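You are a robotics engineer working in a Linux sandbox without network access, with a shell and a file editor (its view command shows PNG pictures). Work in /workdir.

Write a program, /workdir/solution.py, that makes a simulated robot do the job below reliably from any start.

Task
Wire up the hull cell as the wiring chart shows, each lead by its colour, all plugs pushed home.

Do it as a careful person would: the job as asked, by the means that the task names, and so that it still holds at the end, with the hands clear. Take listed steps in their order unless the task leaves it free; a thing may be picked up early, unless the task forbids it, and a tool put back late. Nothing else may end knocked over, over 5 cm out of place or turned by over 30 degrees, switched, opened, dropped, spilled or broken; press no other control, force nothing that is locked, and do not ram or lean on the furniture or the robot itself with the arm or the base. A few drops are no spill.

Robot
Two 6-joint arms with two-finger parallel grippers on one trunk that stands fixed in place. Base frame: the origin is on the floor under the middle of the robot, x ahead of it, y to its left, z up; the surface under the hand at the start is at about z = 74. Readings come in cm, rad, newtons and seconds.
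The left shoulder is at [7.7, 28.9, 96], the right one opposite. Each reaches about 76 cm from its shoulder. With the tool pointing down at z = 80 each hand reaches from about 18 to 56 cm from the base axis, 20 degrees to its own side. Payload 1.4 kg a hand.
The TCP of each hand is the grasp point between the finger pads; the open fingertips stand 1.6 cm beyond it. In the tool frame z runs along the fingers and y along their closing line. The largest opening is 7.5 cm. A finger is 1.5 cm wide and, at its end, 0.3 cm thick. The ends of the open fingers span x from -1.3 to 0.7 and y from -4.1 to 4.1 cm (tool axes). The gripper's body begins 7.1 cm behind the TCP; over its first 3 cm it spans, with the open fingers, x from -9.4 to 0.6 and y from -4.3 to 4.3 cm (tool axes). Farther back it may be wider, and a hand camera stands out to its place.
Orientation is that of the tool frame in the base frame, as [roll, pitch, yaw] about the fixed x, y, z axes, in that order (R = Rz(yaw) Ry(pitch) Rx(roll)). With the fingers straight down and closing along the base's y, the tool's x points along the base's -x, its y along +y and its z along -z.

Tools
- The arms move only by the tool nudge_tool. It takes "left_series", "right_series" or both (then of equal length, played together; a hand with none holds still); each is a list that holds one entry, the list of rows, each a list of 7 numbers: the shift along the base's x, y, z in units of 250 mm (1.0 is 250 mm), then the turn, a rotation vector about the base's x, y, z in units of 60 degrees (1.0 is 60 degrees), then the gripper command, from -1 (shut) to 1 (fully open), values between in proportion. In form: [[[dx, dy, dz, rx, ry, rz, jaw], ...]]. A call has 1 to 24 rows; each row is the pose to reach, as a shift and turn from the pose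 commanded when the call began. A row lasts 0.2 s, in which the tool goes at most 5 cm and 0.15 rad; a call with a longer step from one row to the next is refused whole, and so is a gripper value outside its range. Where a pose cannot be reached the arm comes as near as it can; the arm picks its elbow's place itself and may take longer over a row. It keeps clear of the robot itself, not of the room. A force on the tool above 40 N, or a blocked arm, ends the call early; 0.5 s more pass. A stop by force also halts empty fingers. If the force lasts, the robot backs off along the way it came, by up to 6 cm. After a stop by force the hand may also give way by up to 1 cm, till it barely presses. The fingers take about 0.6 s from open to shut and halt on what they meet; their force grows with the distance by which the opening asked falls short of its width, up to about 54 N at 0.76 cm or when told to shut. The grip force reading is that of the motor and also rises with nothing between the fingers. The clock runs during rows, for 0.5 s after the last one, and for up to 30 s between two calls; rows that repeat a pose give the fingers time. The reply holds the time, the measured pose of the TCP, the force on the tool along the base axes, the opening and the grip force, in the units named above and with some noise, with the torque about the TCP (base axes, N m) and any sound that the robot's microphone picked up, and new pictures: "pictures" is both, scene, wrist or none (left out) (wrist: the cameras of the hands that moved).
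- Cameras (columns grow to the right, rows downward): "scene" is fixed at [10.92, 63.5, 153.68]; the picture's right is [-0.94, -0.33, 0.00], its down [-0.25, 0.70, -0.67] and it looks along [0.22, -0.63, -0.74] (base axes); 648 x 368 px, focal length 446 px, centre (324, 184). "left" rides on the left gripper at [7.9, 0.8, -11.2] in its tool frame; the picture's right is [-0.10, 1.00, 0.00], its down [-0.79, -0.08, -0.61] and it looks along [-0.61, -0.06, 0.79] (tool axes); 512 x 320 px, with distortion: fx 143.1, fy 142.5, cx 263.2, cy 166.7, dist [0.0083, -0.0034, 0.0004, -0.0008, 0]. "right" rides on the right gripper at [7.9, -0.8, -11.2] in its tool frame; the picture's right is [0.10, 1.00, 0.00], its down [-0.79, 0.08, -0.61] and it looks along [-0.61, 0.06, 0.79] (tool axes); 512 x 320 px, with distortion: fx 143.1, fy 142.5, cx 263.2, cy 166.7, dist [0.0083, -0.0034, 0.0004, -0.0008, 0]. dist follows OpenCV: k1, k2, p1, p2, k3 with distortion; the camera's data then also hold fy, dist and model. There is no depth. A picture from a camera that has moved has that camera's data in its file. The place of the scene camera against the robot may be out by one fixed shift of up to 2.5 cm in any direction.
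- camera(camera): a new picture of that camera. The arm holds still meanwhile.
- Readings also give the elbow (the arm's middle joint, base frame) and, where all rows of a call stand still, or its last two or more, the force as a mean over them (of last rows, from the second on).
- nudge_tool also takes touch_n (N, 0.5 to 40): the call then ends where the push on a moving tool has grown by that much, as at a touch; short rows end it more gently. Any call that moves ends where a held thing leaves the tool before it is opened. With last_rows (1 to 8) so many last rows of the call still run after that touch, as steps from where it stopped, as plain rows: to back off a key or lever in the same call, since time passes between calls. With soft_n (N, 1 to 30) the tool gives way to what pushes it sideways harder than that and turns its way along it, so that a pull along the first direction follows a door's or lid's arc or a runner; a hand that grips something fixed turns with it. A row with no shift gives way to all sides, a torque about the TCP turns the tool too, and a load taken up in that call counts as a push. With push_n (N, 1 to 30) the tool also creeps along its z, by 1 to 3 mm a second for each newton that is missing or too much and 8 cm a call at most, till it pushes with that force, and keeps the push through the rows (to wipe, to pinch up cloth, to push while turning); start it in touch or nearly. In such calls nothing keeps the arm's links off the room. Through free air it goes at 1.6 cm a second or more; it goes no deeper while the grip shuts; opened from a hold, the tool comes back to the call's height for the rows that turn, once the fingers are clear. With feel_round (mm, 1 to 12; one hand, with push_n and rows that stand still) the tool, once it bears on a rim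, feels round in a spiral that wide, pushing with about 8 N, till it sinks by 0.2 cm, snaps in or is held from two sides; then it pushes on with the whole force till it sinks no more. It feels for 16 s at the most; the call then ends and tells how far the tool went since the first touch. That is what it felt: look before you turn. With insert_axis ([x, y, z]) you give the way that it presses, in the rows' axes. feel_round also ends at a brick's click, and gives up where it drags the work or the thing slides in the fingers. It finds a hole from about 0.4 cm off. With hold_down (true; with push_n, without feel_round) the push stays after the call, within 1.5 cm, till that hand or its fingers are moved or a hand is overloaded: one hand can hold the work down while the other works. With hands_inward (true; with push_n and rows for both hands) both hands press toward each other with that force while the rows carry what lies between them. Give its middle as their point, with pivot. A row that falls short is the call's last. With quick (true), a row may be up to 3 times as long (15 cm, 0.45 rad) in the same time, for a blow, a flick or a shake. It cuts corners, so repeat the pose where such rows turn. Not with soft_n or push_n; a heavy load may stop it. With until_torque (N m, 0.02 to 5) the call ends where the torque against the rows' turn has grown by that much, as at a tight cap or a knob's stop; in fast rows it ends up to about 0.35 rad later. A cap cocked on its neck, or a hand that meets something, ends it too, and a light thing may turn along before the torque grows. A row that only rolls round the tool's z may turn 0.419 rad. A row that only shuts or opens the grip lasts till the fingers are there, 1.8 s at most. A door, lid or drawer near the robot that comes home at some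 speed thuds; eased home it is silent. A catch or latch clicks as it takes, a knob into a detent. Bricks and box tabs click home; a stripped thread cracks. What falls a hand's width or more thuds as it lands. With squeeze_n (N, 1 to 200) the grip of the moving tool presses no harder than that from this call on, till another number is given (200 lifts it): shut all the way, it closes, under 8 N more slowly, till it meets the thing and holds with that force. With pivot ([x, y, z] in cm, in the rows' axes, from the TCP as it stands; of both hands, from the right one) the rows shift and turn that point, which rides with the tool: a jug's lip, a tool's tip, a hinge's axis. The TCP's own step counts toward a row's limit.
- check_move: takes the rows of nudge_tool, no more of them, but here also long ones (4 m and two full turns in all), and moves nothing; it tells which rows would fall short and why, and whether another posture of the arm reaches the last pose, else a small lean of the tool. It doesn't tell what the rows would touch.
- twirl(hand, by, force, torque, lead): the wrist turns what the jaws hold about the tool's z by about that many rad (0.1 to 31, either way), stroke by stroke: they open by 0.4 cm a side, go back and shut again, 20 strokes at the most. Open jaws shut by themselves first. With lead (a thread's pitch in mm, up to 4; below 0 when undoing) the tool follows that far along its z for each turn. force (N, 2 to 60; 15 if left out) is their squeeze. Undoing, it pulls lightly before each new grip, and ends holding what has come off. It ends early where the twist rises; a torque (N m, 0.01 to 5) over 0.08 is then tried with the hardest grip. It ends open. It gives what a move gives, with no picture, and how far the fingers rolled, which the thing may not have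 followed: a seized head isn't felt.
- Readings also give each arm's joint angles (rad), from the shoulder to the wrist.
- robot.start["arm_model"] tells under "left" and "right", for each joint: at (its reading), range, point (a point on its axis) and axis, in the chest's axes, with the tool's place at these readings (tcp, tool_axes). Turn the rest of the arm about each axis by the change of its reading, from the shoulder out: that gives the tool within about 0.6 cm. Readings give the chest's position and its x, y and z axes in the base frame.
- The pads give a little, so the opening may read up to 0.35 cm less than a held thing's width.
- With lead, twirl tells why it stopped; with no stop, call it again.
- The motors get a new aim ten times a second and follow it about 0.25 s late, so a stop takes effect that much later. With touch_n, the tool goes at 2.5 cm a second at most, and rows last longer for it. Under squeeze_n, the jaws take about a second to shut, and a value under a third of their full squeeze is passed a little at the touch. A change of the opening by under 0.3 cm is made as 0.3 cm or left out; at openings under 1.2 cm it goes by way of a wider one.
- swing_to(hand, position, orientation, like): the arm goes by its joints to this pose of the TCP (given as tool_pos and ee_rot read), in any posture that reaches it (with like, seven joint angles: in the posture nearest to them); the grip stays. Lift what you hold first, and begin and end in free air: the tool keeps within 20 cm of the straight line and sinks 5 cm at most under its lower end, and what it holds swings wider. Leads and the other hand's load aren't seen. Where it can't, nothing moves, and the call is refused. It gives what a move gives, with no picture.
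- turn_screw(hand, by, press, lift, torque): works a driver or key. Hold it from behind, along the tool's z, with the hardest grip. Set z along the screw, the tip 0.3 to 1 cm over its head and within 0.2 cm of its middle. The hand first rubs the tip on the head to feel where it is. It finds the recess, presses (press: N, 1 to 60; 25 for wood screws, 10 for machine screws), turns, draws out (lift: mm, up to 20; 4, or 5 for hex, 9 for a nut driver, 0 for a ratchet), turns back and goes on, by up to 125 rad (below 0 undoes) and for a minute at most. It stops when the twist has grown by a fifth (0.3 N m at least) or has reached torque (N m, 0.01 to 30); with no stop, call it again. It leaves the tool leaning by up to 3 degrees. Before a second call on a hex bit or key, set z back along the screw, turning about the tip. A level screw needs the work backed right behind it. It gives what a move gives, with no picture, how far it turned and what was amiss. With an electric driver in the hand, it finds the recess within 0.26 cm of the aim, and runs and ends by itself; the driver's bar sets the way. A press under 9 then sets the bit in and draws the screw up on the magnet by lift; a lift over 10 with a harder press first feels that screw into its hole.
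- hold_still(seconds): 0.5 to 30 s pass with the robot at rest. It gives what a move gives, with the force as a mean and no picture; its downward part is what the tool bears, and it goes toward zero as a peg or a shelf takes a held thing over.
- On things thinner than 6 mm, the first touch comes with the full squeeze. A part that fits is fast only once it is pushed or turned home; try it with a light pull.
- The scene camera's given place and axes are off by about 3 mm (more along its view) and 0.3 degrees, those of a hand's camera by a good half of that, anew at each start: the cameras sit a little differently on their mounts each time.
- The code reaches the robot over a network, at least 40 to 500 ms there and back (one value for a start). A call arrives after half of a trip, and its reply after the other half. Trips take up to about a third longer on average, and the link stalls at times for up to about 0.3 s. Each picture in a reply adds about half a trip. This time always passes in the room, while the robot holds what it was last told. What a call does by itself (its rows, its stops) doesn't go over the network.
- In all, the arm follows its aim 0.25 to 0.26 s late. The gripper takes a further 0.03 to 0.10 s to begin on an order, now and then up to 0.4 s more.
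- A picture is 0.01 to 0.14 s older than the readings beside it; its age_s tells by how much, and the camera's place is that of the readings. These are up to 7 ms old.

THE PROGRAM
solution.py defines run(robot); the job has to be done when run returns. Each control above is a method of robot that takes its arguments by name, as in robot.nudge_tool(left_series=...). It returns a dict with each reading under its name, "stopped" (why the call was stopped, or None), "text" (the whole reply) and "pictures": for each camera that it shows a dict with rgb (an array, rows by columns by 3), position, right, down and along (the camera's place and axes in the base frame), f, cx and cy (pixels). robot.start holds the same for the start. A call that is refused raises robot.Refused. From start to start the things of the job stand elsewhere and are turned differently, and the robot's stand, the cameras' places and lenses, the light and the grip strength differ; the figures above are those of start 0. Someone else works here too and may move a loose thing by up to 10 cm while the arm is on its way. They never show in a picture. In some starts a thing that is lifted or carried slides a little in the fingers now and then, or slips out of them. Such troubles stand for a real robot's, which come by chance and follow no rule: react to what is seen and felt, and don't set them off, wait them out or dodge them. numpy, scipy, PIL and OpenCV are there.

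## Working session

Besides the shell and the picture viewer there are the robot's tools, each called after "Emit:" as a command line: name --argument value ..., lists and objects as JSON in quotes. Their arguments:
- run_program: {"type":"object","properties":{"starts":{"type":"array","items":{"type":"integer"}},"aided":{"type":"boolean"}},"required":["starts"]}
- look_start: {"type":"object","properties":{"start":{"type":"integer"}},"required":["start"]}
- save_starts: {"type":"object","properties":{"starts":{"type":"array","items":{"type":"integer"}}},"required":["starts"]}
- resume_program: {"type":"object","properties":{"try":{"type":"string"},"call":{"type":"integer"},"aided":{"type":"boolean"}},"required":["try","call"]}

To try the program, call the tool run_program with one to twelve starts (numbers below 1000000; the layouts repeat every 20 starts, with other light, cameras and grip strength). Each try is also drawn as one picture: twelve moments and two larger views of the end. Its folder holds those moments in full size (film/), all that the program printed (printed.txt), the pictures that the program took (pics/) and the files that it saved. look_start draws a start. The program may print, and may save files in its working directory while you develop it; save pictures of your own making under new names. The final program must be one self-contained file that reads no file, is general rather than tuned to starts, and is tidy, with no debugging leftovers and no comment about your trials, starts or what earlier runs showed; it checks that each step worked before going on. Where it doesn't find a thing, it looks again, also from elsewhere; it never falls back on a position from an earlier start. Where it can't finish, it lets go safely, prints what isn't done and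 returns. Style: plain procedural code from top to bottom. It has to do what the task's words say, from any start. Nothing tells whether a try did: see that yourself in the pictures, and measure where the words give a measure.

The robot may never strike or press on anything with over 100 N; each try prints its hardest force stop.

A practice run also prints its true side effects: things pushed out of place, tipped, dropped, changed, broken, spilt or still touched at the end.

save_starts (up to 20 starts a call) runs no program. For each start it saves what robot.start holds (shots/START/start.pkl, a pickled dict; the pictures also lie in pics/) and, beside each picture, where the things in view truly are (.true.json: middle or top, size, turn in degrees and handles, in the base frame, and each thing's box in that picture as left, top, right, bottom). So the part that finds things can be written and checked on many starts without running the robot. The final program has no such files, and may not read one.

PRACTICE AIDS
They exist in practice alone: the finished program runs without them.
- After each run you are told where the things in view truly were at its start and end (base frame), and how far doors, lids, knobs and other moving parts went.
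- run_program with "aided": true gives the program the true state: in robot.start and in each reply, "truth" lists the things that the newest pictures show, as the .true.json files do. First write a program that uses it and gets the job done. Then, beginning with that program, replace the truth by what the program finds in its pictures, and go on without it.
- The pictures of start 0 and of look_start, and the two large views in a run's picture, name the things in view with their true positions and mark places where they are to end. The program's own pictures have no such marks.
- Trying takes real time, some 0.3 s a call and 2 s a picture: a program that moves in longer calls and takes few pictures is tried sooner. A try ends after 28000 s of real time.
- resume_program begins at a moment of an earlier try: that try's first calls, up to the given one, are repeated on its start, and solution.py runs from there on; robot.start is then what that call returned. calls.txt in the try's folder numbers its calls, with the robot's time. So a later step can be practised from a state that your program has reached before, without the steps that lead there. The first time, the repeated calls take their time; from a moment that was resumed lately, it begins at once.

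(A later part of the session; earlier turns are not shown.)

```bash
cd /workdir && wc solution.py && sed -n 1,420p solution.py
```

```text
  2119  13084 102967 solution.py
"""Wire up the Hull cell: put both plugs of each lead into the sockets that the chart names.

Lengths are in cm, angles in rad, poses are 4 x 4 matrices in the base frame. A plug's frame has its
origin in the middle of the body and x along the pin. A device's frame has its origin on the table
under the middle of the front panel and x pointing into the device.
"""
import contextlib
import functools
import itertools

import cv2
import numpy as np
from scipy import ndimage
from scipy.linalg import block_diag
from scipy.optimize import least_squares
from scipy.spatial.transform import Rotation

DEG = np.pi / 180
HANDS = ("left", "right")
SIDE = {"left": 1, "right": -1}
OTHER = {"left": "right", "right": "left"}
TABLE = 74.0

# The wiring chart, left socket first. Each socket is ringed in the colour of its lead.
CHART = {"black": ("MINUS", "CATHODE"), "blue": ("HEAT", "HEATER"),
         "yellow": ("ANODE", "OUT"), "red": ("PLUS", "IN")}
LEAD_LENGTH = {"black": 42.0, "blue": 42.0, "yellow": 34.0, "red": 50.0}
# Depth, width and height of each device.
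DEVICES = {"rectifier": (16.0, 18.0, 10.3), "hull cell": (12.0, 17.0, 14.2), "ammeter": (11.0, 12.5, 12.8)}
# Device, ring colour and distance to the left of the panel's middle.
SOCKETS = {"MINUS": ("rectifier", "black", 5.5), "HEAT": ("rectifier", "blue", 0.0),
           "PLUS": ("rectifier", "red", -5.5), "CATHODE": ("hull cell", "black", 5.5),
           "HEATER": ("hull cell", "blue", 0.0), "ANODE": ("hull cell", "yellow", -5.5),
           "OUT": ("ammeter", "yellow", 3.0), "IN": ("ammeter", "red", -3.0)}
SOCKET_HEIGHT = 4.2
RING_RADIUS = 1.0
BODY = 1.6      # half the length of a plug's body
HALF = 0.7      # half its width
PIN = 1.4       # length of the pin
SLEEVE = 1.2    # length of the sleeve round the cord
BITE = 0.9      # how far behind the body's middle a plug is gripped for plugging in
CORD = 0.25     # radius of the cord
CLOSE = 24.0    # from nearer than this a plug is seen well
SLAB = (np.eye(4), (-20, -44, 79), (16.3, 44, 86))    # the robot's own deck, which overhangs the table

GROUND = np.stack(np.meshgrid(np.arange(18, 60, 2), np.arange(-44, 56, 2), TABLE + HALF), -1).reshape(-1, 3)

JOINTS = [0, 1, 3, 4, 5, 6]
FRICTION = np.array([0.006, 0.014, 0.006, 0.009, 0.012, 0.006])    # how far each joint trails its aim
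STIFFNESS = np.array([80.0, 80.0, 80.0, 20.0, 15.0, 15.0])         # N m per rad
BACKLASH = np.array([0.18, 0.0, 0.0, 0.03, 0.06, 0.08]) * DEG      # how far each joint trails its reading
SLACK = np.array([0.1, 0.12, 0.15, 0.25, 0.3, 0.3]) * DEG          # what is left unexplained in a posture


# ---------------------------------------------------------------- geometry

def turn(vector):
    return cv2.Rodrigues(np.asarray(vector, float))[0]


def turn_vector(rotation):
    return cv2.Rodrigues(np.ascontiguousarray(rotation))[0].ravel()


def pose(position=(0, 0, 0), rotation=np.eye(3)):
    matrix = np.eye(4)
    matrix[:3, :3], matrix[:3, 3] = rotation, position
    return matrix


def flat_pose(x, y, z, yaw):
    return pose((x, y, z), turn((0, 0, yaw)))


def inverse(frame):
    return pose(-frame[:3, 3] @ frame[:3, :3], frame[:3, :3].T)


def carry(frame, points):
    return np.asarray(points, float) @ frame[:3, :3].T + frame[:3, 3]


def shifted(frame, shift):
    return pose(frame[:3, 3] + shift, frame[:3, :3])


def difference(goal, frame):
    """Shift and rotation vector that take frame to goal."""
    return np.r_[goal[:3, 3] - frame[:3, 3], turn_vector(goal[:3, :3] @ frame[:3, :3].T)]


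def distance_between(frame, other):
    return np.linalg.norm(frame[:3, 3] - other[:3, 3])


def between(frame, goal, share):
    step = difference(goal, frame) * share
    return pose(frame[:3, 3] + step[:3], turn(step[3:]) @ frame[:3, :3])


def heading(frame):
    return np.arctan2(frame[1, 0], frame[0, 0])


def nose_down(frame):
    return -np.arcsin(frame[2, 0])


def roll_of(frame):
    """How far a square body is turned about its x from resting on a face."""
    return wrapped(4 * np.arctan2(frame[2, 1], frame[2, 2])) / 4


def wrapped(angle):
    return (angle + np.pi) % (2 * np.pi) - np.pi


def hand_pose(position, yaw=0.0, tilt=0.0, lean=0.0):
    """Fingers down, tilted forward, leant about the forward line, then turned by yaw."""
    return pose(position, turn((0, 0, yaw)) @ turn((lean, 0, 0)) @ turn((0, -tilt, 0)) @ np.diag([-1.0, 1, -1]))


def doubt(*spreads):
    return np.diag(np.square(spreads))


def box_distance(points, box):
    """Signed distance of points from a box given as (frame, low corner, high corner)."""
    frame, low, high = box
    local = carry(inverse(frame), points)
    out = np.maximum(np.subtract(low, local), np.subtract(local, high))
    return np.linalg.norm(np.maximum(out, 0), axis=-1) + np.minimum(out.max(-1), 0)


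def box_hides(eye, points, box):
    """Which points lie behind the box when seen from eye."""
    frame, low, high = box
    start = carry(inverse(frame), eye)
    ray = carry(inverse(frame), points) - start + 1e-9
    a, b = (low - start) / ray, (high - start) / ray
    enter, leave = np.minimum(a, b).max(-1), np.maximum(a, b).min(-1)
    return (enter < leave) & (enter < 1) & (leave > 0)


# ---------------------------------------------------------------- arm model

def forward(arm, joints):
    """Tool pose, and a point on and the direction of each joint's axis."""
    rotation, shift = np.eye(3), np.zeros(3)
    points, axes = np.empty((6, 3)), np.empty((6, 3))
    for j in range(6):
        points[j], axes[j] = rotation @ arm["points"][j] + shift, rotation @ arm["axes"][j]
        step = turn(axes[j] * (joints[j] - arm["at"][j]))
        rotation, shift = step @ rotation, step @ (shift - points[j]) + points[j]
    return pose(shift, rotation) @ arm["tool"], points, axes


def jacobian(arm, joints):
    tool, points, axes = forward(arm, joints)
    return tool, np.vstack([np.cross(axes, tool[:3, 3] - points).T, axes.T])


def solve(arm, goal, joints):
    """Joint angles that put the tool at goal, starting the search from joints; or None."""
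    weight = np.array([0.05, 0.05, 0.05, 1, 1, 1])
    for _ in range(25):
        tool, slope = jacobian(arm, joints)
        error, slope = difference(goal, tool) * weight, slope * weight[:, None]
        if np.abs(error).max() < 1e-4:
            return joints
        step = np.linalg.solve(slope.T @ slope + 3e-4 * np.eye(6), slope.T @ error)
        new = np.clip(joints + step * min(1, 0.7 / np.abs(step).max()), arm["low"] - 0.1, arm["high"] + 0.1)
        if np.abs(new - joints).max() < 0.05 * min(np.abs(error).max(), 0.1):
            return None
        joints = new
    return None


def read_pose(reply, hand):
    return pose(reply[hand + "_tool_pos"], Rotation.from_euler("xyz", reply[hand + "_ee_rot"]).as_matrix())


def new_arm(start, hand):
    model = start["arm_model"][hand]
    chest = pose(start["chest position"], np.array(start["chest axes"]).T)
    axes = np.array(model["axis"])[JOINTS] @ chest[:3, :3].T
    low, high = np.array(model["range"])[JOINTS].T
    tool_axes = Rotation.from_matrix(np.array(model["tool_axes"]).T).as_matrix()
    picture = start["pictures"][hand]
    camera_axes = np.array([picture["right"], picture["down"], picture["along"]]).T
    camera = pose(picture["position"], Rotation.from_matrix(camera_axes).as_matrix())
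    return {"at": np.array(model["at"])[JOINTS], "low": low, "high": high,
            "points": carry(chest, np.array(model["point"])[JOINTS]),
            "axes": axes / np.linalg.norm(axes, axis=1, keepdims=True),
            "tool": chest @ pose(model["tcp"], tool_axes),
            "mount": inverse(read_pose(start, hand)) @ camera,
            "joints": np.array(start[hand + "_joint angles"])[JOINTS],
            "aim": np.array(start[hand + "_joint angles"])[JOINTS], "lash": np.zeros(6), "slack": np.zeros(6),
            "droop": np.zeros(6), "stopped": False, "opening": start[hand + "_finger_gap"], "held": None}


def new_job(robot):
    """All that is known. The state holds each arm's joint offsets and shift, and each device's x, y and yaw."""
    spread = np.tile(np.r_[np.array([0.7, 1, 1, 3, 2, 4]) * DEG, 0.7, 0.7, 0.6], 2)
    job = {"robot": robot, "arms": {hand: new_arm(robot.start, hand) for hand in HANDS},
           "state": np.zeros(27), "covariance": np.diag(np.r_[spread, np.tile([30, 30, 1], 3)] ** 2),
           "found": set(), "plugged": set(), "wedged": set(), "loose": [], "decoys": [], "misses": [], "sounds": [],
           "stations": [], "views": [], "order": list(CHART), "edges": [13.0, -55.0],
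           "leads": {colour: {"chance": np.exp(-(((GROUND[:, :2] - (38, 5)) / (18, 42)) ** 4).sum(1)),
                              "looks": 0, "shifts": 0, "tugs": 0, "caught": None, "drawn": 0} for colour in CHART}}
    take_in(job, robot.start)
    return job


def take_in(job, reply):
    """Store a reply; the joint angles are refined by the tool's pose, which is read more finely."""
    job["reply"] = reply
    job["sounds"] += [str(reply["heard"])] if reply.get("heard") else []
    for hand, arm in job["arms"].items():
        joints = np.array(reply[hand + "_joint angles"])[JOINTS]
        tool, slope = jacobian(arm, joints)
        weight = np.array([0.3, 0.3, 0.3, 1, 1, 1])
        slope, error = slope * weight[:, None], difference(read_pose(reply, hand), tool) * weight
        joints = joints + np.linalg.solve(slope.T @ slope + 0.1 * np.eye(6), slope.T @ error)
        arm["lash"] = np.clip(arm["lash"] - (joints - arm["joints"]), -BACKLASH, BACKLASH)
        arm["joints"], arm["gap"] = joints, reply[hand + "_finger_gap"]


def arm_part(hand):
    return slice(9 * HANDS.index(hand), 9 * HANDS.index(hand) + 9)


def device_part(device):
    return slice(18 + 3 * list(DEVICES).index(device), 21 + 3 * list(DEVICES).index(device))


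def true_pose(job, hand, joints, state):
    errors = state[arm_part(hand)]
    return shifted(forward(job["arms"][hand], joints + errors[:6])[0], errors[6:])


def tool_pose(job, hand):
    """Where the tool truly is."""
    arm = job["arms"][hand]
    return true_pose(job, hand, arm["joints"] + arm["lash"] + arm["slack"], job["state"])


def device_pose(state, device):
    x, y, yaw = state[device_part(device)]
    return flat_pose(x, y, TABLE, yaw)


def socket_pose(state, socket):
    device, _, offset = SOCKETS[socket]
    return device_pose(state, device) @ pose((0, offset, SOCKET_HEIGHT))


def sockets_of(device):
    return [socket for socket in SOCKETS if SOCKETS[socket][0] == device]


# ---------------------------------------------------------------- shapes

def circle(x, radius, count=16):
    angles = np.arange(count) * 2 * np.pi / count
    return np.c_[np.full(count, x), radius * np.cos(angles), radius * np.sin(angles)]


def plug_shape():
    """The corners of a plug's two convex parts: the body with its rounded edges, and the sleeve."""
    signs = np.array(list(itertools.product((-1, 1), repeat=3)))
    body = np.vstack([signs * (np.array([BODY, HALF, HALF]) - 0.15 * (1 - row)) for row in np.eye(3)])
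    return [body, np.vstack([circle(-BODY, 0.5), circle(-BODY - SLEEVE, 0.28)])]


def finger_shape(gap):
    """The corners of the convex parts of the fingers in the tool frame: both tips, then both roots."""
    tip = [(0.7, 0.0, 1.6), (0.7, 0.25, 1.6), (-1.3, 0.1, 1.6), (0.45, 0.85, -0.75), (-3.2, 0.2, -0.75)]
    root = [(0.45, 0.85, -0.75), (-3.2, 0.2, -0.75), (0.45, 2.8, -5.0), (0.7, 2.6, -7.0), (-9.4, 0.2, -4.8)]
    return [(np.array(part) + (0, gap / 2, 0)) * (1, side, 1) for part in (tip, root) for side in (1, -1)]


# ---------------------------------------------------------------- pictures

def new_view(job, hand, picture):
    """A hand camera's picture with its pose and colour maps.

    "tone" is near 1 on a lead's colour whatever the shade; "level" mixes linearly and serves for edges.
    """
    rgb = picture["rgb"].astype(np.float32)
    grey = rgb.mean(2)
    low, high = np.percentile(grey, (55, 95))
    red, green, blue = np.moveaxis(rgb / np.median(rgb[(grey >= low) & (grey <= high)], axis=0), 2, 0)
    top = np.maximum(np.maximum(red, green), blue)
    level = {"red": red - np.maximum(green, blue), "yellow": np.minimum(red, green) - blue,
             "blue": blue - 0.75 * red - 0.25 * green, "black": 1 - (red + green + blue) / 3}
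    tone = {colour: np.clip((level[colour] / (top + 0.08) - floor) / 0.25, 0, 1)
            for colour, floor in (("red", 0.22), ("yellow", 0.2), ("blue", 0.2))}
    tone["black"] = np.clip((0.66 - top) / 0.24, 0, 1) * (1 - np.max(list(tone.values()), axis=0))
    arm, tool = job["arms"][hand], tool_pose(job, hand)
    return {"hand": hand, "lens": picture, "tone": tone, "level": level, "bright": top, "gap": arm["gap"],
            "green": (green - red) / (top + 0.08), "tool": tool, "camera": tool @ arm["mount"]}


def without_shadows(view):
    """The view with only what is narrow, grey and darker than its surroundings counted as black."""
    smooth = cv2.GaussianBlur(view["bright"], (0, 0), 1) + 1e-3
    ground, darkest = cv2.morphologyEx(smooth, cv2.MORPH_CLOSE, np.ones((31, 31))), cv2.erode(smooth, np.ones((11, 11)))
    narrow = np.clip((0.8 - view["bright"] / ground) / 0.2, 0, 1)
    narrow *= np.clip((0.55 - (view["bright"] - darkest) / (ground - darkest + 1e-3)) / 0.3, 0, 1)
    grey = np.clip((0.22 - cv2.GaussianBlur(view["green"], (0, 0), 1.5)) / 0.1, 0, 1)
    return dict(view, tone=dict(view["tone"], black=view["tone"]["black"] * narrow * grey))


def project(lens, camera, points):
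    local = (points - camera[:3, 3]) @ camera[:3, :3]
    depth = np.maximum(local[..., 2], 1e-2)
    a, b = local[..., 0] / depth, local[..., 1] / depth
    k1, k2, p1, p2, k3 = lens["dist"]
    r2 = np.minimum(a * a + b * b, 6)
    scale = 1 + r2 * (k1 + r2 * (k2 + r2 * k3))
    return np.stack([lens["cx"] + lens["f"] * (a * scale + 2 * p1 * a * b + p2 * (r2 + 2 * a * a)),
                     lens["cy"] + lens["fy"] * (b * scale + 2 * p2 * a * b + p1 * (r2 + 2 * b * b))], -1)


def pixels_of(view, points):
    return project(view["lens"], view["camera"], points)


def rays_of(view, pixels):
    """Base frame directions through pixels, scaled to unit depth."""
    lens = view["lens"]
    matrix = np.array([[lens["f"], 0, lens["cx"]], [0, lens["fy"], lens["cy"]], [0, 0, 1]])
    plain = cv2.undistortPoints(np.asarray(pixels, float)[:, None], matrix, np.asarray(lens["dist"], float))[:, 0]
    return np.c_[plain, np.ones(len(plain))] @ view["camera"][:3, :3].T


def sample(image, pixels, beyond=0.0):
    return ndimage.map_coordinates(image, [pixels[..., 1], pixels[..., 0]], order=1, cval=beyond)


def outline(pixels):
    return pixels[cv2.convexHull(pixels.astype(np.float32), returnPoints=False).ravel()]


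def outlines(view, frame, parts):
    return [outline(pixels_of(view, carry(frame, part))) for part in parts]


def sides(polygon):
    """Each side's length and outward normal."""
    side = np.roll(polygon, -1, 0) - polygon
    length = np.hypot(*side.T) + 1e-9
    return length, np.c_[side[:, 1], -side[:, 0]] / length[:, None]


def outside(polygons, pixels):
    """How far pixels lie outside a union of convex polygons (below 0: inside)."""
    distance = np.full(pixels.shape[:-1], 1e3)
    for polygon in polygons:
        normals = sides(polygon)[1]
        distance = np.minimum(distance, (pixels @ normals.T - (polygon * normals).sum(1)).max(-1))
    return distance


def rim(polygons):
    """Points about a pixel apart round the union of polygons, with their outward normals."""
    points, normals = [], []
    for polygon in polygons:
        length, normal = sides(polygon)
        ends = np.cumsum(length)
        spots = np.linspace(0, ends[-1], int(np.clip(ends[-1], 16, 200)), endpoint=False)
        side = np.searchsorted(ends, spots)
        back = (ends[side] - spots) / length[side]
        points.append(polygon[side] * back[:, None] + np.roll(polygon, -1, 0)[side] * (1 - back[:, None]))
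        normals.append(normal[side])
    points, normals = np.vstack(points), np.vstack(normals)
    free = outside(polygons, points + normals) > 0.3
    return points[free], normals[free]


def edges_near(view, colour, polygons, covers, reach):
    """Where the colour ends, within reach of the polygons' rim and clear of the covers."""
    points, normals = rim(polygons)
    steps = np.arange(-reach - 1, reach + 1.01, 0.5)
    profile = sample(view["level"][colour], points[:, None] + normals[:, None] * steps[:, None], np.nan)
    fall = np.nan_to_num(profile[:, :-2] - profile[:, 2:])
    best = fall[:, 1:-1].argmax(1) + 1
    before, peak, after = (fall[np.arange(len(fall)), best + k] for k in (-1, 0, 1))
    offset = steps[best + 1] + 0.25 * (after - before) / np.maximum(2 * peak - before - after, 1e-6)
    edges = points + normals * offset[:, None]
    good = (peak >= np.maximum(before, after)) & (peak > 0.035)
    good &= sample(view["tone"][colour], edges - 1.5 * normals) > 0.3
    good &= sample(view["tone"][colour], edges + 2 * normals, 1.0) < (0.9 if colour == "black" else 0.6)
    for other in view.get("hiders", ()):
        good &= sample(view["tone"][other], edges + 2 * normals) < 0.4
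    return edges[good & (np.minimum(outside(covers, edges), outside(covers, edges + 1.5 * normals)) > 1)]


def fit_outline(view, colour, shape, guess, prior, covers, reaches=(2.5, 1.5, 1.5)):
    """Fit the numbers that shape() turns into polygons to the colour's edges; prior is their covariance.

    Returns the numbers, their covariance and how many edge points agree, or None.
    """
    guess, root = np.r_[guess, -0.6], block_diag(np.linalg.cholesky(prior), 0.25)    # the last: blur, in pixels
    change = np.zeros(len(guess))

    def misfit(change):
        numbers = guess + root @ change
        error = (outside(shape(numbers[:-1]), edges) - numbers[-1]) / 0.4
        return np.r_[error / (1 + error ** 2) ** 0.35, change]

    for reach in reaches:
        edges = edges_near(view, colour, shape((guess + root @ change)[:-1]), covers, reach)
        if len(edges) < 6:
            return None
        result = least_squares(misfit, change, method="lm", xtol=1e-3, ftol=1e-3, max_nfev=100)
        change = result.x
    covariance = root @ np.linalg.inv(result.jac.T @ result.jac) @ root.T
    agree = int((np.abs(result.fun[:len(edges)]) < 1.1).sum())
```

```bash
cd /workdir && sed -n 420,1000p solution.py
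```

```text
    agree = int((np.abs(result.fun[:len(edges)]) < 1.1).sum())
    return (guess + root @ change)[:-1], covariance[:-1, :-1], agree


# ---------------------------------------------------------------- finding the sockets

def hand_covers(view):
    """The parts of a picture that the camera's own gripper hides."""
    rail = np.array(list(itertools.product((-9.4, 1.5), (-4.6, 4.6), (-7.0, -10.0))))
    return outlines(view, view["tool"], finger_shape(view["gap"]) + [rail])


def finger_offset(view):
    """How far the fingertips show to one side of where they are expected; None if they don't stand out."""
    parts = finger_shape(view["gap"])
    fit = fit_outline(view, "black", lambda shift: outlines(view, view["tool"] @ pose((*shift, 0)), parts[:2]),
                      np.zeros(2), doubt(0.3, 0.3), outlines(view, view["tool"], parts[2:]), (4, 2.5, 1.5))
    return fit[0][1] if fit and fit[2] > 40 else None


def plug_covers(view, frames):
    return [polygon for frame in frames if carry(inverse(view["camera"]), frame[:3, 3])[2] > 3.5
            for polygon in outlines(view, frame, plug_shape())]


def ring_match(view, colour, inner, outer):
    """How much more of the colour there is at the inner pixels than at the outer ones."""
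    return sample(view["tone"][colour], inner).mean(-1) - sample(view["tone"][colour], outer).mean(-1)


def search_device(view, device):
    """The pose in which the device's panel best matches the picture, or None."""
    rings = [SOCKETS[socket][1:] for socket in sockets_of(device)]
    seeds = []
    for colour, offset in rings:
        if colour != "black":
            smooth = cv2.GaussianBlur(view["tone"][colour], (0, 0), 3)
            rows, columns = np.nonzero((smooth > 0.3) & (smooth >= ndimage.maximum_filter(smooth, 5)))
            if len(rows):
                rays = rays_of(view, np.c_[columns, rows])
                spots = (view["camera"][:3, 3] + rays[:, None] * np.geomspace(8, 55, 50)[:, None]).reshape(-1, 3)
                spots = spots[(np.abs(spots[:, 2] - TABLE - SOCKET_HEIGHT) < 4) & (np.abs(spots[:, 0] - 50) < 20)]
                for yaw in np.arange(-48, 49, 8) * DEG:
                    middle = spots - offset * np.array([-np.sin(yaw), np.cos(yaw), 0])
                    seeds.append(np.c_[middle, np.full(len(spots), yaw)])
    if not sum(map(len, seeds)):
        return None

    def score(guesses):
        left = np.c_[-np.sin(guesses[:, 3]), np.cos(guesses[:, 3]), np.zeros(len(guesses))]

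        def pixels(spots):
            return pixels_of(view, guesses[:, None, :3] + left[:, None] * spots[:, 1:2] + spots * (0, 0, 1))

        matches = [ring_match(view, colour, pixels(circle(0, 0.65, 8) + (0, offset, 0)),
                              pixels(circle(0, 1.5, 8) + (0, offset, 0))) for colour, offset in rings]
        panel = np.array([(0, offset + side, -1.5) for _, offset in rings for side in (-2.2, 2.2)])
        dark = sample(view["tone"]["black"], pixels(panel), 0.5).mean(-1)
        wrong_panel = 1 - dark if device == "ammeter" else dark
        return (np.min(matches, axis=0) + np.mean(matches, axis=0) - wrong_panel) / 2

    guesses = np.vstack(seeds)
    scatter = np.random.default_rng(0).normal(size=(1, 100, 4)) * (0.25, 0.25, 0.15, 3 * DEG)
    for keep in (20, 5, 2):
        best = guesses[np.argsort(-score(guesses))[:keep]]
        guesses = np.vstack([best, (best[:, None] + scatter).reshape(-1, 4)])
    scores = score(guesses)
    x, y, z, yaw = guesses[scores.argmax()]
    return flat_pose(x, y, z - SOCKET_HEIGHT, yaw) if scores.max() > 0.55 else None


def measure_socket(view, socket, frame, covers, plugged):
    """Find a socket that is expected at frame by its ring, and by its plug if it has one.

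    Returns their middle in the socket's frame, the pixel where it shows, and that pixel's covariance; or None.
    """
    colour, eye, spot = SOCKETS[socket][1], carry(inverse(frame), view["camera"][:3, 3]), (-BODY * plugged, 0, 0)
    parts = [circle(0, RING_RADIUS, 24)] + [part + spot for part in plug_shape() if plugged]
    depth = carry(inverse(view["camera"]) @ frame, np.vstack(parts))[:, 2]
    if depth.min() < 3.5 or -eye[0] < 0.45 * np.linalg.norm(eye):
        return None
    middle, shapes = pixels_of(view, carry(frame, spot)), outlines(view, frame, parts)
    (points, normals), scale = rim(shapes), view["lens"]["f"] * np.linalg.norm(eye) / depth.max() ** 2
    if plugged:
        inner, outer = (points + step * normals * view["lens"]["f"] / depth.max() for step in (-0.25, 0.4))
    else:
        inner, outer = (pixels_of(view, carry(frame, circle(0, radius, 24))) for radius in (0.65, 1.45))
    if (outer < 0).any() or (outer >= view["bright"].shape[::-1]).any():
        return None
    inner, outer = (pixels[outside(covers, pixels) > 1.5] for pixels in (inner, outer))
    if min(len(inner), len(outer)) < (0.6 * len(points) if plugged else 6):
        return None
    shifts = np.array(list(itertools.product(range(-6, 7), repeat=2)), float)
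    match = ring_match(view, colour, inner + shifts[:, None], outer + shifts[:, None])
    if match.max() < 0.5:
        return None
    fit = fit_outline(view, colour, lambda n: [middle + n[:2] + n[2] * (shape - middle) for shape in shapes],
                      np.r_[shifts[match > match.max() - 0.05].mean(0), 1], doubt(2, 2, 0.03), covers)
    if fit is None or abs(fit[0][2] - 1) > 0.2 or fit[2] < max(8, (0.4 if plugged else 0.2) * len(points)):
        return None
    return spot, middle + fit[0][:2], fit[1][:2, :2] + (0.2 + 0.07 * plugged * scale) ** 2 * np.eye(2)


def absorb(job, sightings, prior, covariance):
    """Correct the joint offsets and the devices' poses by the ring pixels measured in some pictures.

    Each picture has its own play in the joints. Rings that don't agree with the rest are struck out.
    """
    prior = np.r_[prior, np.zeros(6 * len(sightings))]
    covariance = block_diag(covariance, np.diag(np.tile(SLACK, len(sightings)) ** 2))
    state = np.r_[job["state"], prior[27:]]

    def predict(state):
        pixels = []
        for (hand, joints, lens, rings), slack in zip(sightings, state[27:].reshape(-1, 6)):
            camera = true_pose(job, hand, joints + slack, state) @ job["arms"][hand]["mount"]
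            pixels += [project(lens, camera, carry(socket_pose(state, socket), rings[socket][0])) for socket in rings]
        return np.concatenate(pixels)

    while entries := [(rings, socket) for *_, rings in sightings for socket in rings]:
        seen = np.concatenate([rings[socket][1] for rings, socket in entries])
        noise = block_diag(*[rings[socket][2] for rings, socket in entries])
        for _ in range(3):
            expected = predict(state)
            slope = np.array([predict(state + 1e-4 * row) - expected for row in np.eye(len(state))]).T / 1e-4
            surprise = seen - expected + slope @ (state - prior)
            weight = np.linalg.inv(slope @ covariance @ slope.T + noise)
            state = prior + covariance @ slope.T @ weight @ surprise
        misfit = (np.abs(weight @ surprise) / np.sqrt(np.diag(weight))).reshape(-1, 2).max(1)
        if misfit.max() < 4.5:
            job["state"], job["arms"][sightings[-1][0]]["slack"] = state[:27], state[-6:]
            job["covariance"] = (covariance - covariance @ slope.T @ weight @ slope @ covariance)[:27, :27]
            return
        rings, socket = entries[misfit.argmax()]
        del rings[socket]


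def place_device(job, device, frame):
    """Take frame as the device's rough pose and forget what was known of it."""
    part = device_part(device)
    job["state"][part] = frame[0, 3], frame[1, 3], heading(frame)
    job["covariance"][part, :] = job["covariance"][:, part] = 0
    job["covariance"][part, part] = np.diag([10.0, 10.0, 0.5]) ** 2
    job["found"].add(device)


def sight_sockets(job, view, search=()):
    """Measure the sockets in view and learn from them; the devices named in search may be anywhere."""
    arm, rings = job["arms"][view["hand"]], {}
    covers = hand_covers(view) + plug_covers(view, [view["tool"] @ arm["held"]["grip"]] if arm["held"] else [])
    for device in DEVICES:
        frame = search_device(view, device) if device in search else None
        if frame is not None and device not in job["found"]:
            place_device(job, device, frame)
        if device in job["found"]:
            frame = device_pose(job["state"], device) if frame is None else frame
            for socket in sockets_of(device):
                others = plug_covers(view, [seated_pose(job, other) for other in job["plugged"] - {socket}])
                ring = measure_socket(view, socket, frame @ pose((0, SOCKETS[socket][2], SOCKET_HEIGHT)),
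                                      covers + others, socket in job["plugged"])
                if ring is not None and socket not in job["wedged"]:
                    rings[socket] = ring
    view["sighting"] = (view["hand"], arm["joints"] + arm["lash"], view["lens"], rings)
    absorb(job, [view["sighting"]], job["state"], job["covariance"])
    view["tool"] = tool_pose(job, view["hand"])
    view["camera"] = view["tool"] @ arm["mount"]
    view["covers"] = hand_covers(view) + plug_covers(view, [seated_pose(job, socket) for socket in job["plugged"]])


def sockets_seen(view, device):
    return sum(socket in view["sighting"][3] for socket in sockets_of(device))


def loosen_device(job, device, shift, swing):
    """Allow for the device having moved by about this much."""
    part = device_part(device)
    job["covariance"] = job["covariance"].copy()
    job["covariance"][part, part] += doubt(shift, shift, swing)


def track_device(job, view, device):
    """Take the device as having moved if that accounts for more of its sockets in the view."""
    for shift, swing, search in ((0.7, 5 * DEG, []), (6, 20 * DEG, [device])):
        if sockets_seen(view, device) < len(sockets_of(device)):
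            trial, again = dict(job, arms={hand: dict(arm) for hand, arm in job["arms"].items()}), dict(view)
            loosen_device(trial, device, shift, swing)
            sight_sockets(trial, again, search)
            if sockets_seen(again, device) > max(sockets_seen(view, device), 1):
                job["state"], job["covariance"] = trial["state"], trial["covariance"]
                job["arms"][view["hand"]]["slack"] = trial["arms"][view["hand"]]["slack"]
                view.update(again)


def is_known(job, device):
    """Whether the way that the device faces is known well enough for plugging."""
    return np.sqrt(np.diag(job["covariance"])[device_part(device)][2]) < 1.0 * DEG


def seated_pose(job, socket):
    return socket_pose(job["state"], socket) @ pose((-BODY, 0, 0))


# ---------------------------------------------------------------- finding the plugs

def device_boxes(job):
    return [(device_pose(job["state"], device), (0, -width / 2, 0), (depth, width / 2, height))
            for device, (depth, width, height) in DEVICES.items() if device in job["found"]]


def free_sockets(job, colour):
    return [socket for socket in CHART[colour] if socket not in job["plugged"]]


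def loose_plugs(job, colour):
    return [plug for plug in job["loose"] if plug["colour"] == colour]


def foreign_plugs(job, colour):
    return [plug for plug in job["loose"] if plug["colour"] != colour]


def in_sight(job, view, spots, limit):
    """Which spots the picture shows, from no farther than limit."""
    eye, free = view["camera"][:3, 3], np.ones(view["lens"]["rgb"].shape[:2], np.float32)
    for polygon in view["covers"]:
        cv2.fillConvexPoly(free, polygon.round().astype(np.int32), 0)
    distance = np.linalg.norm(spots - eye, axis=-1)
    seen = (sample(cv2.erode(free, np.ones((7, 7))), pixels_of(view, spots)) > 0.9) & (distance < limit)
    seen &= (spots - eye) @ view["camera"][:3, 2] > 0.35 * distance
    for box in device_boxes(job) + [SLAB]:
        seen &= ~box_hides(eye, spots, box)
    return seen


def is_on_table(job, spots):
    return (spots[..., :2] > np.subtract(job["edges"], 2)).all(-1)


def cord_behind(view, colour, frame):
    """How clearly a cord of the colour leads away from the sleeve, from 0 to 1."""
    bends = np.stack(np.meshgrid(np.linspace(-0.6, 0.6, 9), *[np.linspace(-0.6, 0.6, 7)] * 2), -1).reshape(-1, 3)
    angles = np.cumsum(bends[:, [0, 1, 1, 2, 2]], 1)
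    along = np.stack([-np.cos(angles), np.sin(angles), 0 * angles], -1)
    line = 0.8 * np.cumsum(along, 1) - (BODY + SLEEVE, 0, 0.3)
    across = np.cross((0, 0, 0.9), along)
    level = view["level"][colour]
    middle, left, right = (sample(level, pixels_of(view, carry(frame, line + side * across)), np.nan)
                           for side in (0, 1, -1))
    ridge = (middle - np.maximum(left, right)) / max(0.7 * sample(level, pixels_of(view, frame[None, :3, 3]))[0], 0.1)
    ridge = np.minimum(ridge, 2 * sample(view["tone"][colour], pixels_of(view, carry(frame, line))))
    return np.nan_to_num(np.clip(ridge, -0.3, 1), nan=0.35).mean(1).max()


def match_plug(view, colour, spot, yaws):
    """The score and pose of the plug lying near spot that best matches the picture."""
    eye, tone, matches = view["camera"][:3, 3], view["tone"][colour], []
    scale = view["lens"]["f"] / ((spot - eye) @ view["camera"][:3, 2])
    shifts = np.array(list(itertools.product(np.arange(-0.6, 0.61, 0.2), repeat=2))) * scale
    body = np.array(list(itertools.product((-1.2, -0.4, 0.4, 1.2), (-0.45, 0.45), (-0.45, 0.45))))
    neck = np.array([(-BODY - 0.4, 0, 0), (-BODY - 0.8, 0, 0), (-BODY - SLEEVE, 0, 0)])
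    for yaw in yaws:
        frame = flat_pose(*spot, yaw)
        points, normals = rim(outlines(view, frame, plug_shape()))
        around = (points + normals * max(0.3 * scale, 1.5))[::len(points) // 30 + 1]
        around = around[outside(view["covers"], around) > 2]
        if len(around) > 8:
            inside, sleeve = (sample(tone, pixels_of(view, carry(frame, part)) + shifts[:, None]).mean(1)
                              for part in (body, neck))
            score = 0.8 * inside + 0.2 * sleeve - sample(tone, around + shifts[:, None]).mean(1)
            ray = rays_of(view, [pixels_of(view, spot) + shifts[score.argmax()]])[0]
            matches.append((score.max(), flat_pose(*(eye + ray * (spot[2] - eye[2]) / ray[2]), yaw)))
    matches = sorted(matches, key=lambda match: -match[0])[:8]
    return max([(score + 0.3 * cord_behind(view, colour, frame), frame) for score, frame in matches],
               key=lambda match: match[0], default=(-1, None))


def fit_plug(view, colour, frame, prior, covers):
    """Refine a plug's pose; prior is the covariance of its shifts and turns, about its own axes."""
    def moved(numbers):
        return frame @ pose(numbers[:3], turn(numbers[3:]))

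    fit = fit_outline(view, colour, lambda numbers: outlines(view, moved(numbers), plug_shape()),
                      np.zeros(6), prior, covers)
    if fit is None:
        return None
    points = rim(outlines(view, moved(fit[0]), plug_shape()))[0]
    points = points[((points > 3) & (points + 4 < view["bright"].shape[::-1])).all(1)]
    return {"colour": colour, "pose": moved(fit[0]), "doubt": fit[1], "view": view, "edges": fit[2],
            "range": np.linalg.norm(frame[:3, 3] - view["camera"][:3, 3]),
            "share": fit[2] / max((outside(covers, points) > 2.5).sum(), 12)}


def best_start(view, colour, frame, shifts, covers):
    """The plug's pose after whichever of the shifts, in its own axes, lays its outline best round the colour."""
    def score(start):
        points, normals = rim(outlines(view, start, plug_shape()))
        free = outside(covers, points + 2 * normals) > 1
        inner, outer = (sample(view["tone"][colour], (points + step * normals)[free]) for step in (-1.5, 2))
        return (inner - outer).sum() / max(free.sum(), 12)

    return max((frame @ pose(shift) for shift in shifts), key=score)


def plugs_in(view, colour, spots, seen):
    """The plugs of a colour that lie at any of the seen spots, which form a grid over the table."""
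    tone = sample(view["tone"][colour], pixels_of(view, spots))
    heap = cv2.GaussianBlur(tone, (0, 0), 2.4)
    peak = heap - cv2.GaussianBlur(tone, (0, 0), 8)
    seen = seen & (heap > 0.42) & (peak > 0.25) & (peak >= ndimage.maximum_filter(peak, 13))
    plugs = []
    for spot in spots[seen][np.argsort(-peak[seen])][:8]:
        score, frame = match_plug(view, colour, spot, np.arange(0, 360, 15) * DEG)
        plug = None
        if score > 0.65:
            plug = fit_plug(view, colour, frame, doubt(0.6, 0.6, 0.2, 0.05, 0.06, 0.2), view["covers"])
        if plug and plug["share"] > (0.5 if plug["range"] < CLOSE else 0.65):
            if plug["share"] > 0.9 or cord_behind(view, colour, plug["pose"]) > 0.25:
                if all(distance_between(plug["pose"], other["pose"]) > 1.2 for other in plugs):
                    plugs.append(plug)
    return plugs


def table_spots(height):
    xs, ys = np.arange(13, 66, 0.25), np.arange(-60, 65, 0.25)
    return np.stack(np.meshgrid(xs, ys, TABLE + height, indexing="ij"), -1)[:, :, 0]


def cords_in(job, view, colour):
    """The straight stretches of the colour's cord that the view shows, each as if a plug lay there."""
    spots = table_spots(CORD)
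    tone = sample(view["tone"][colour], pixels_of(view, spots))
    ridge = cv2.GaussianBlur(tone, (0, 0), 1) - cv2.GaussianBlur(tone, (0, 0), 4)
    seen = in_sight(job, view, spots, 30) & is_on_table(job, spots - (3, 3, 0)) & (spots[..., 1] < job["span"][1] + 3)
    for box in device_boxes(job):
        seen &= box_distance(spots, box) > 1.5
    lines = np.stack(np.meshgrid(np.linspace(-2, 2, 11), (0, 0.8, -0.8), 0), -1)[:, :, 0]
    yaws, stretches = np.arange(0, 180, 6) * DEG, []
    lines = np.array([carry(flat_pose(0, 0, 0, yaw), lines) for yaw in yaws])
    seen &= (ridge > 0.12) & (ridge >= np.minimum(*(ndimage.maximum_filter1d(ridge, 5, axis) for axis in (0, 1))))
    for spot in spots[seen][np.argsort(-ridge[seen])]:
        if any(np.linalg.norm(spot - stretch["pose"][:3, 3]) < 1.5 for stretch in stretches):
            continue
        tones = sample(view["tone"][colour], pixels_of(view, spot + lines))
        scores = np.percentile(tones[:, 0], 25, axis=-1) - tones[:, 1:].mean(-1).max(1)
        if scores.max() > (0.6 if colour == "black" else 0.3):
            frame = flat_pose(*spot[:2], TABLE + HALF, yaws[cv2.blur(scores, (1, 3)).argmax()])
            stretches.append({"colour": colour, "pose": frame, "view": view})
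    return stretches


def note_plugs(job, view):
    """Bring the list of loose plugs up to date, and return those that the view shows."""
    view, spots = without_shadows(view), table_spots(HALF)
    job["views"].append(view)
    seen = in_sight(job, view, spots, 34) & is_on_table(job, spots)
    found = [plug for colour in CHART if free_sockets(job, colour) for plug in plugs_in(view, colour, spots, seen)
             if plug["range"] < CLOSE or sum(is_same(plug, decoy) for decoy in job["decoys"]) < 2]
    for lead in job["leads"].values():
        lead["chance"] = lead["chance"] * (1 - 0.8 * in_sight(job, view, GROUND, 30))
    job["loose"] = [old for old in job["loose"] if not any(is_same(old, plug) for plug in found)]
    for old in job["loose"]:
        if in_sight(job, view, old["pose"][None, :3, 3], CLOSE)[0]:
            forget(job, old)
    job["loose"] = found + job["loose"]
    return found


def is_same(plug, other):
    return plug["colour"] == other["colour"] and distance_between(plug["pose"], other["pose"]) < 4


def ground_near(spot):
    return 1 / (1 + ((GROUND - spot)[:, :2] ** 2).sum(1) / 7 ** 2) ** 2


def expect_plug(job, colour, spot):
    """Note that a plug is to be looked for near spot."""
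    job["leads"][colour]["chance"] = ground_near(spot)


def forget(job, plug):
    job["loose"] = [other for other in job["loose"] if other is not plug]
    expect_plug(job, plug["colour"], plug["pose"][:3, 3])


# ---------------------------------------------------------------- moving

class Trouble(Exception):
    """A step didn't work."""


def joints_for(job, hand, goal, near=None, margin=0.04):
    """The readings at which the tool truly is at goal, or None if it is out of reach."""
    arm, errors = job["arms"][hand], job["state"][arm_part(hand)]
    offsets = errors[:6] + arm["slack"]
    if near is None:
        away = goal[:3, 3] - 15 * goal[:3, 2] - arm["points"][0]
        near = np.array([-SIDE[hand] * np.arctan2(away[1], away[0]), 0.6, 1.2, 0.6, np.pi / 2, 0]) - offsets
    joints = solve(arm, shifted(goal, -errors[6:]), near + offsets)
    if joints is None or np.minimum(joints - offsets - arm["low"], arm["high"] - joints + offsets).min() < margin:
        return None
    return joints - offsets


def pose_at(job, hand, joints):
    return true_pose(job, hand, joints + job["arms"][hand]["slack"], job["state"])


@functools.cache
def hand_points(gap):
    """Points all over the fingers, the gripper's body, the wrist and the camera, in the tool frame."""
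    gap, shares = max(gap, 2 * HALF), np.linspace(0, 1, 6)[:, None]
    fingers = [a + shares * (b - a) for part in finger_shape(gap) for a, b in itertools.combinations(part, 2)]
    body = list(itertools.product(np.linspace(-9.4, 0.6, 5), np.linspace(-4.6, 4.6, 5), (-7.1, -10.1)))
    wrist = [circle(z, 3.8, 8)[:, ::-1] - (4.4, 0, 0) for z in (-13, -17, -21)]
    camera = list(itertools.product((4.5, 7.2, 9.9), (-2, 0, 2), (-10.3, -13.3)))
    return np.vstack(fingers + [body, camera] + wrist)


def obstacles(job, hand):
    """Boxes that a hand has to keep out of."""
    plugs = [(seated_pose(job, socket), (-BODY - SLEEVE - 1, -HALF, -HALF), (BODY, HALF, HALF))
             for socket in job["plugged"]]
    other = (tool_pose(job, OTHER[hand]), (-10, -5, -24), (10, 5, 2))
    return device_boxes(job) + plugs + [SLAB, other]


def clearance(tool, points, boxes):
    return min(box_distance(carry(tool, points), box).min() for box in boxes)


def deck_gap(job, hand, joints):
    """The hand's distance from the deck as the robot reckons it; the robot won't go where there is none."""
    return clearance(forward(job["arms"][hand], joints)[0], hand_points(2 * HALF), [SLAB])


def line_to(job, hand, start, goal, joints, margin=0.02):
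    """Joint angles along a straight line of the tool, or None."""
    step = difference(goal, start)
    count = int(max(np.linalg.norm(step[:3]) / 2, np.linalg.norm(step[3:]) / 0.1)) + 1
    path = []
    for share in np.arange(1, count + 1) / count:
        joints = joints_for(job, hand, between(start, goal, share), joints, margin)
        if joints is None:
            return None
        path.append(joints)
    return path


def sweep_to(start, goal):
    """Joint angles along a straight line of the joints."""
    count = int(np.abs(goal - start).sum() / 0.08) + 1
    return list(start + (goal - start) * (np.arange(1, count + 1) / count)[:, None])


def route(job, hand, goal, room):
    """A short path to goal that leaves room to everything known and doesn't stretch the held lead."""
    arm, start = job["arms"][hand], tool_pose(job, hand)
    end = joints_for(job, hand, goal, margin=0.02)
    if end is None:
        return None
    points, boxes, held = hand_points(arm["opening"]), obstacles(job, hand), arm["held"]
    if held:
        points = np.vstack([points, carry(held["grip"], [(x, 0, -HALF) for x in (-BODY, BODY, BODY + PIN)])])
    ends = [(frame[:3, 3], clearance(frame, points, boxes), carry(frame, points)[:, 2].min() - TABLE)
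            for frame in (start, goal)]
    least_gap = min(0.7, deck_gap(job, hand, arm["joints"]) - 0.1)

    def is_clear(path):
        for joints in path or []:
            tool = pose_at(job, hand, joints)
            if deck_gap(job, hand, joints) < least_gap:
                return False
            gain = [0.15 * np.linalg.norm(tool[:3, 3] - place) - 0.2 for place, _, _ in ends]
            if clearance(tool, points, boxes) < min(room, ends[0][1] + gain[0], ends[1][1] + gain[1]):
                return False
            if carry(tool, points)[:, 2].min() - TABLE < min(6.0, ends[0][2] + gain[0], ends[1][2] + gain[1]):
                return False
            if held and held["anchor"] is not None:
                if np.linalg.norm(tool[:3, 3] - held["anchor"]) > max(held["range"], *(
                        np.linalg.norm(place - held["anchor"]) + 1 for place, _, _ in ends)):
                    return False
        return path is not None

    path = line_to(job, hand, start, goal, arm["joints"])
    if is_clear(path):
        return path
    for x, height, inward in itertools.product((30, 36), (0, 84, 88, 93, 99, 105), (0, 0.5, 1)):
        ways = [shifted(frame, (inward * (x - frame[0, 3]), 0, max(height - frame[2, 3], 0)))
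                for frame in (start, goal)]
        rise = line_to(job, hand, start, ways[0], arm["joints"], 0)
        fall = line_to(job, hand, goal, ways[1], end, 0)
        if is_clear(rise) and is_clear(fall):
            for across in (line_to(job, hand, *ways, rise[-1]), sweep_to(rise[-1], fall[-1])):
                if is_clear(across):
                    return rise + across + fall[::-1] + [end]
    return None


def nudge(job, hand, steps, **options):
    """Send rows given as shifts and rotation vectors from the pose now commanded."""
    jaw = np.clip(job["arms"][hand]["opening"] / 3.75 - 1, -1, 1)
    rows = [np.r_[step[:3] / 25, step[3:] / (60 * DEG), jaw].tolist() for step in steps]
    try:
        take_in(job, job["robot"].nudge_tool(**{hand + "_series": [rows]}, **options))
    except job["robot"].Refused as refusal:
        raise Trouble("a move was refused: " + str(refusal)) from refusal
    why = job["reply"]["stopped"] or next((key for key in job["reply"] if "out of reach" in key), None)
    if why:
        job["arms"][hand].update(aim=job["arms"][hand]["joints"], stopped=True)
        raise Trouble(str(why))


def drive(job, hand, aims):
    """Give the joints these aims one after another."""
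    arm = job["arms"][hand]
    aims = list(np.clip(aims, arm["low"] + 0.025, arm["high"] - 0.025))
    rows, frames = [arm["aim"]], [forward(arm, arm["aim"])[0]]
    for aim in aims + aims[-1:]:
        step, last = difference(forward(arm, aim)[0], frames[-1]), rows[-1]
        count = int(max(np.linalg.norm(step[:3]) / 4.5, np.linalg.norm(step[3:]) / 0.135,
                        abs(aim[2] - last[2]) / (0.03 + 0.04 * aim[2] ** 2))) + 1    # a stretched arm swings easily
        rows += [last + (aim - last) * k / count for k in range(1, count + 1)]
        frames += [forward(arm, row)[0] for row in rows[-count:]]
    for first in range(0, len(rows) - 1, 24):
        nudge(job, hand, [difference(frame, frames[first]) for frame in frames[first + 1:first + 25]])
    arm["aim"] = aims[-1]


def follow(job, hand, path):
    """Run along joint angles; each joint is aimed past its goal by what friction and play will take."""
    arm = job["arms"][hand]
    aims, joints, lead = [], arm["joints"] + arm["lash"], np.clip(arm["aim"] - arm["joints"], -FRICTION, FRICTION)
    for goal in path:
        moves = np.abs(goal - joints) > 0.0015
        lead = np.where(moves, np.sign(goal - joints) * (FRICTION + BACKLASH), lead)
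        joints = np.where(moves, goal, joints)
        aims.append(joints + lead)
    drive(job, hand, aims)


def slide(job, hand, goal):
    """Go in a straight line, as far as it is in reach."""
    start = tool_pose(job, hand)
    for share in (1, 0.8, 0.6, 0.4):
        path = line_to(job, hand, start, between(start, goal, share), job["arms"][hand]["joints"], 0)
        if path is not None:
            return follow(job, hand, path)
    return None


def travel(job, hand, goal):
    path = route(job, hand, goal, 2.0) or route(job, hand, goal, 1.0) or route(job, hand, goal, 0.2)
    if path is None:
        raise Trouble("there is no clear way")
    follow(job, hand, path)
    job["arms"][hand]["droop"] *= 0.5
    if distance_between(tool_pose(job, hand), goal) > 3:
        job["arms"][hand]["stopped"] = True
        raise Trouble("the hand didn't get there")


def shake(job, hand, middle, rows, ramp):
    """Aim at middle with a slight, dying shake that frees the joints of their friction.

    The joints swing against one another, so that the tool itself hardly does.
    """
    arm, count = job["arms"][hand], np.arange(rows)
    slope = jacobian(arm, middle)[1][:3] * [[1], [1], [2]]
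    swings = [FRICTION * (first, 1, *rest) for first, *rest in itertools.product((1, -1), repeat=5)]
    swing = min(swings, key=lambda swing: np.linalg.norm(slope @ swing))
    shares, sizes = np.minimum((count + 1) / ramp, 1), np.linspace(3.0, 0.4, rows) * (-1) ** count
    aims = [arm["aim"] + (middle - arm["aim"]) * share + size * swing for share, size in zip(shares, sizes)]
    drive(job, hand, aims + [middle])


def find_aim(job, hand):
    """After a stop it isn't known what the joints aim at. In free air, shaken loose, they show it."""
    arm = job["arms"][hand]
    if arm["stopped"]:
        shake(job, hand, arm["aim"], 11, 1)
```

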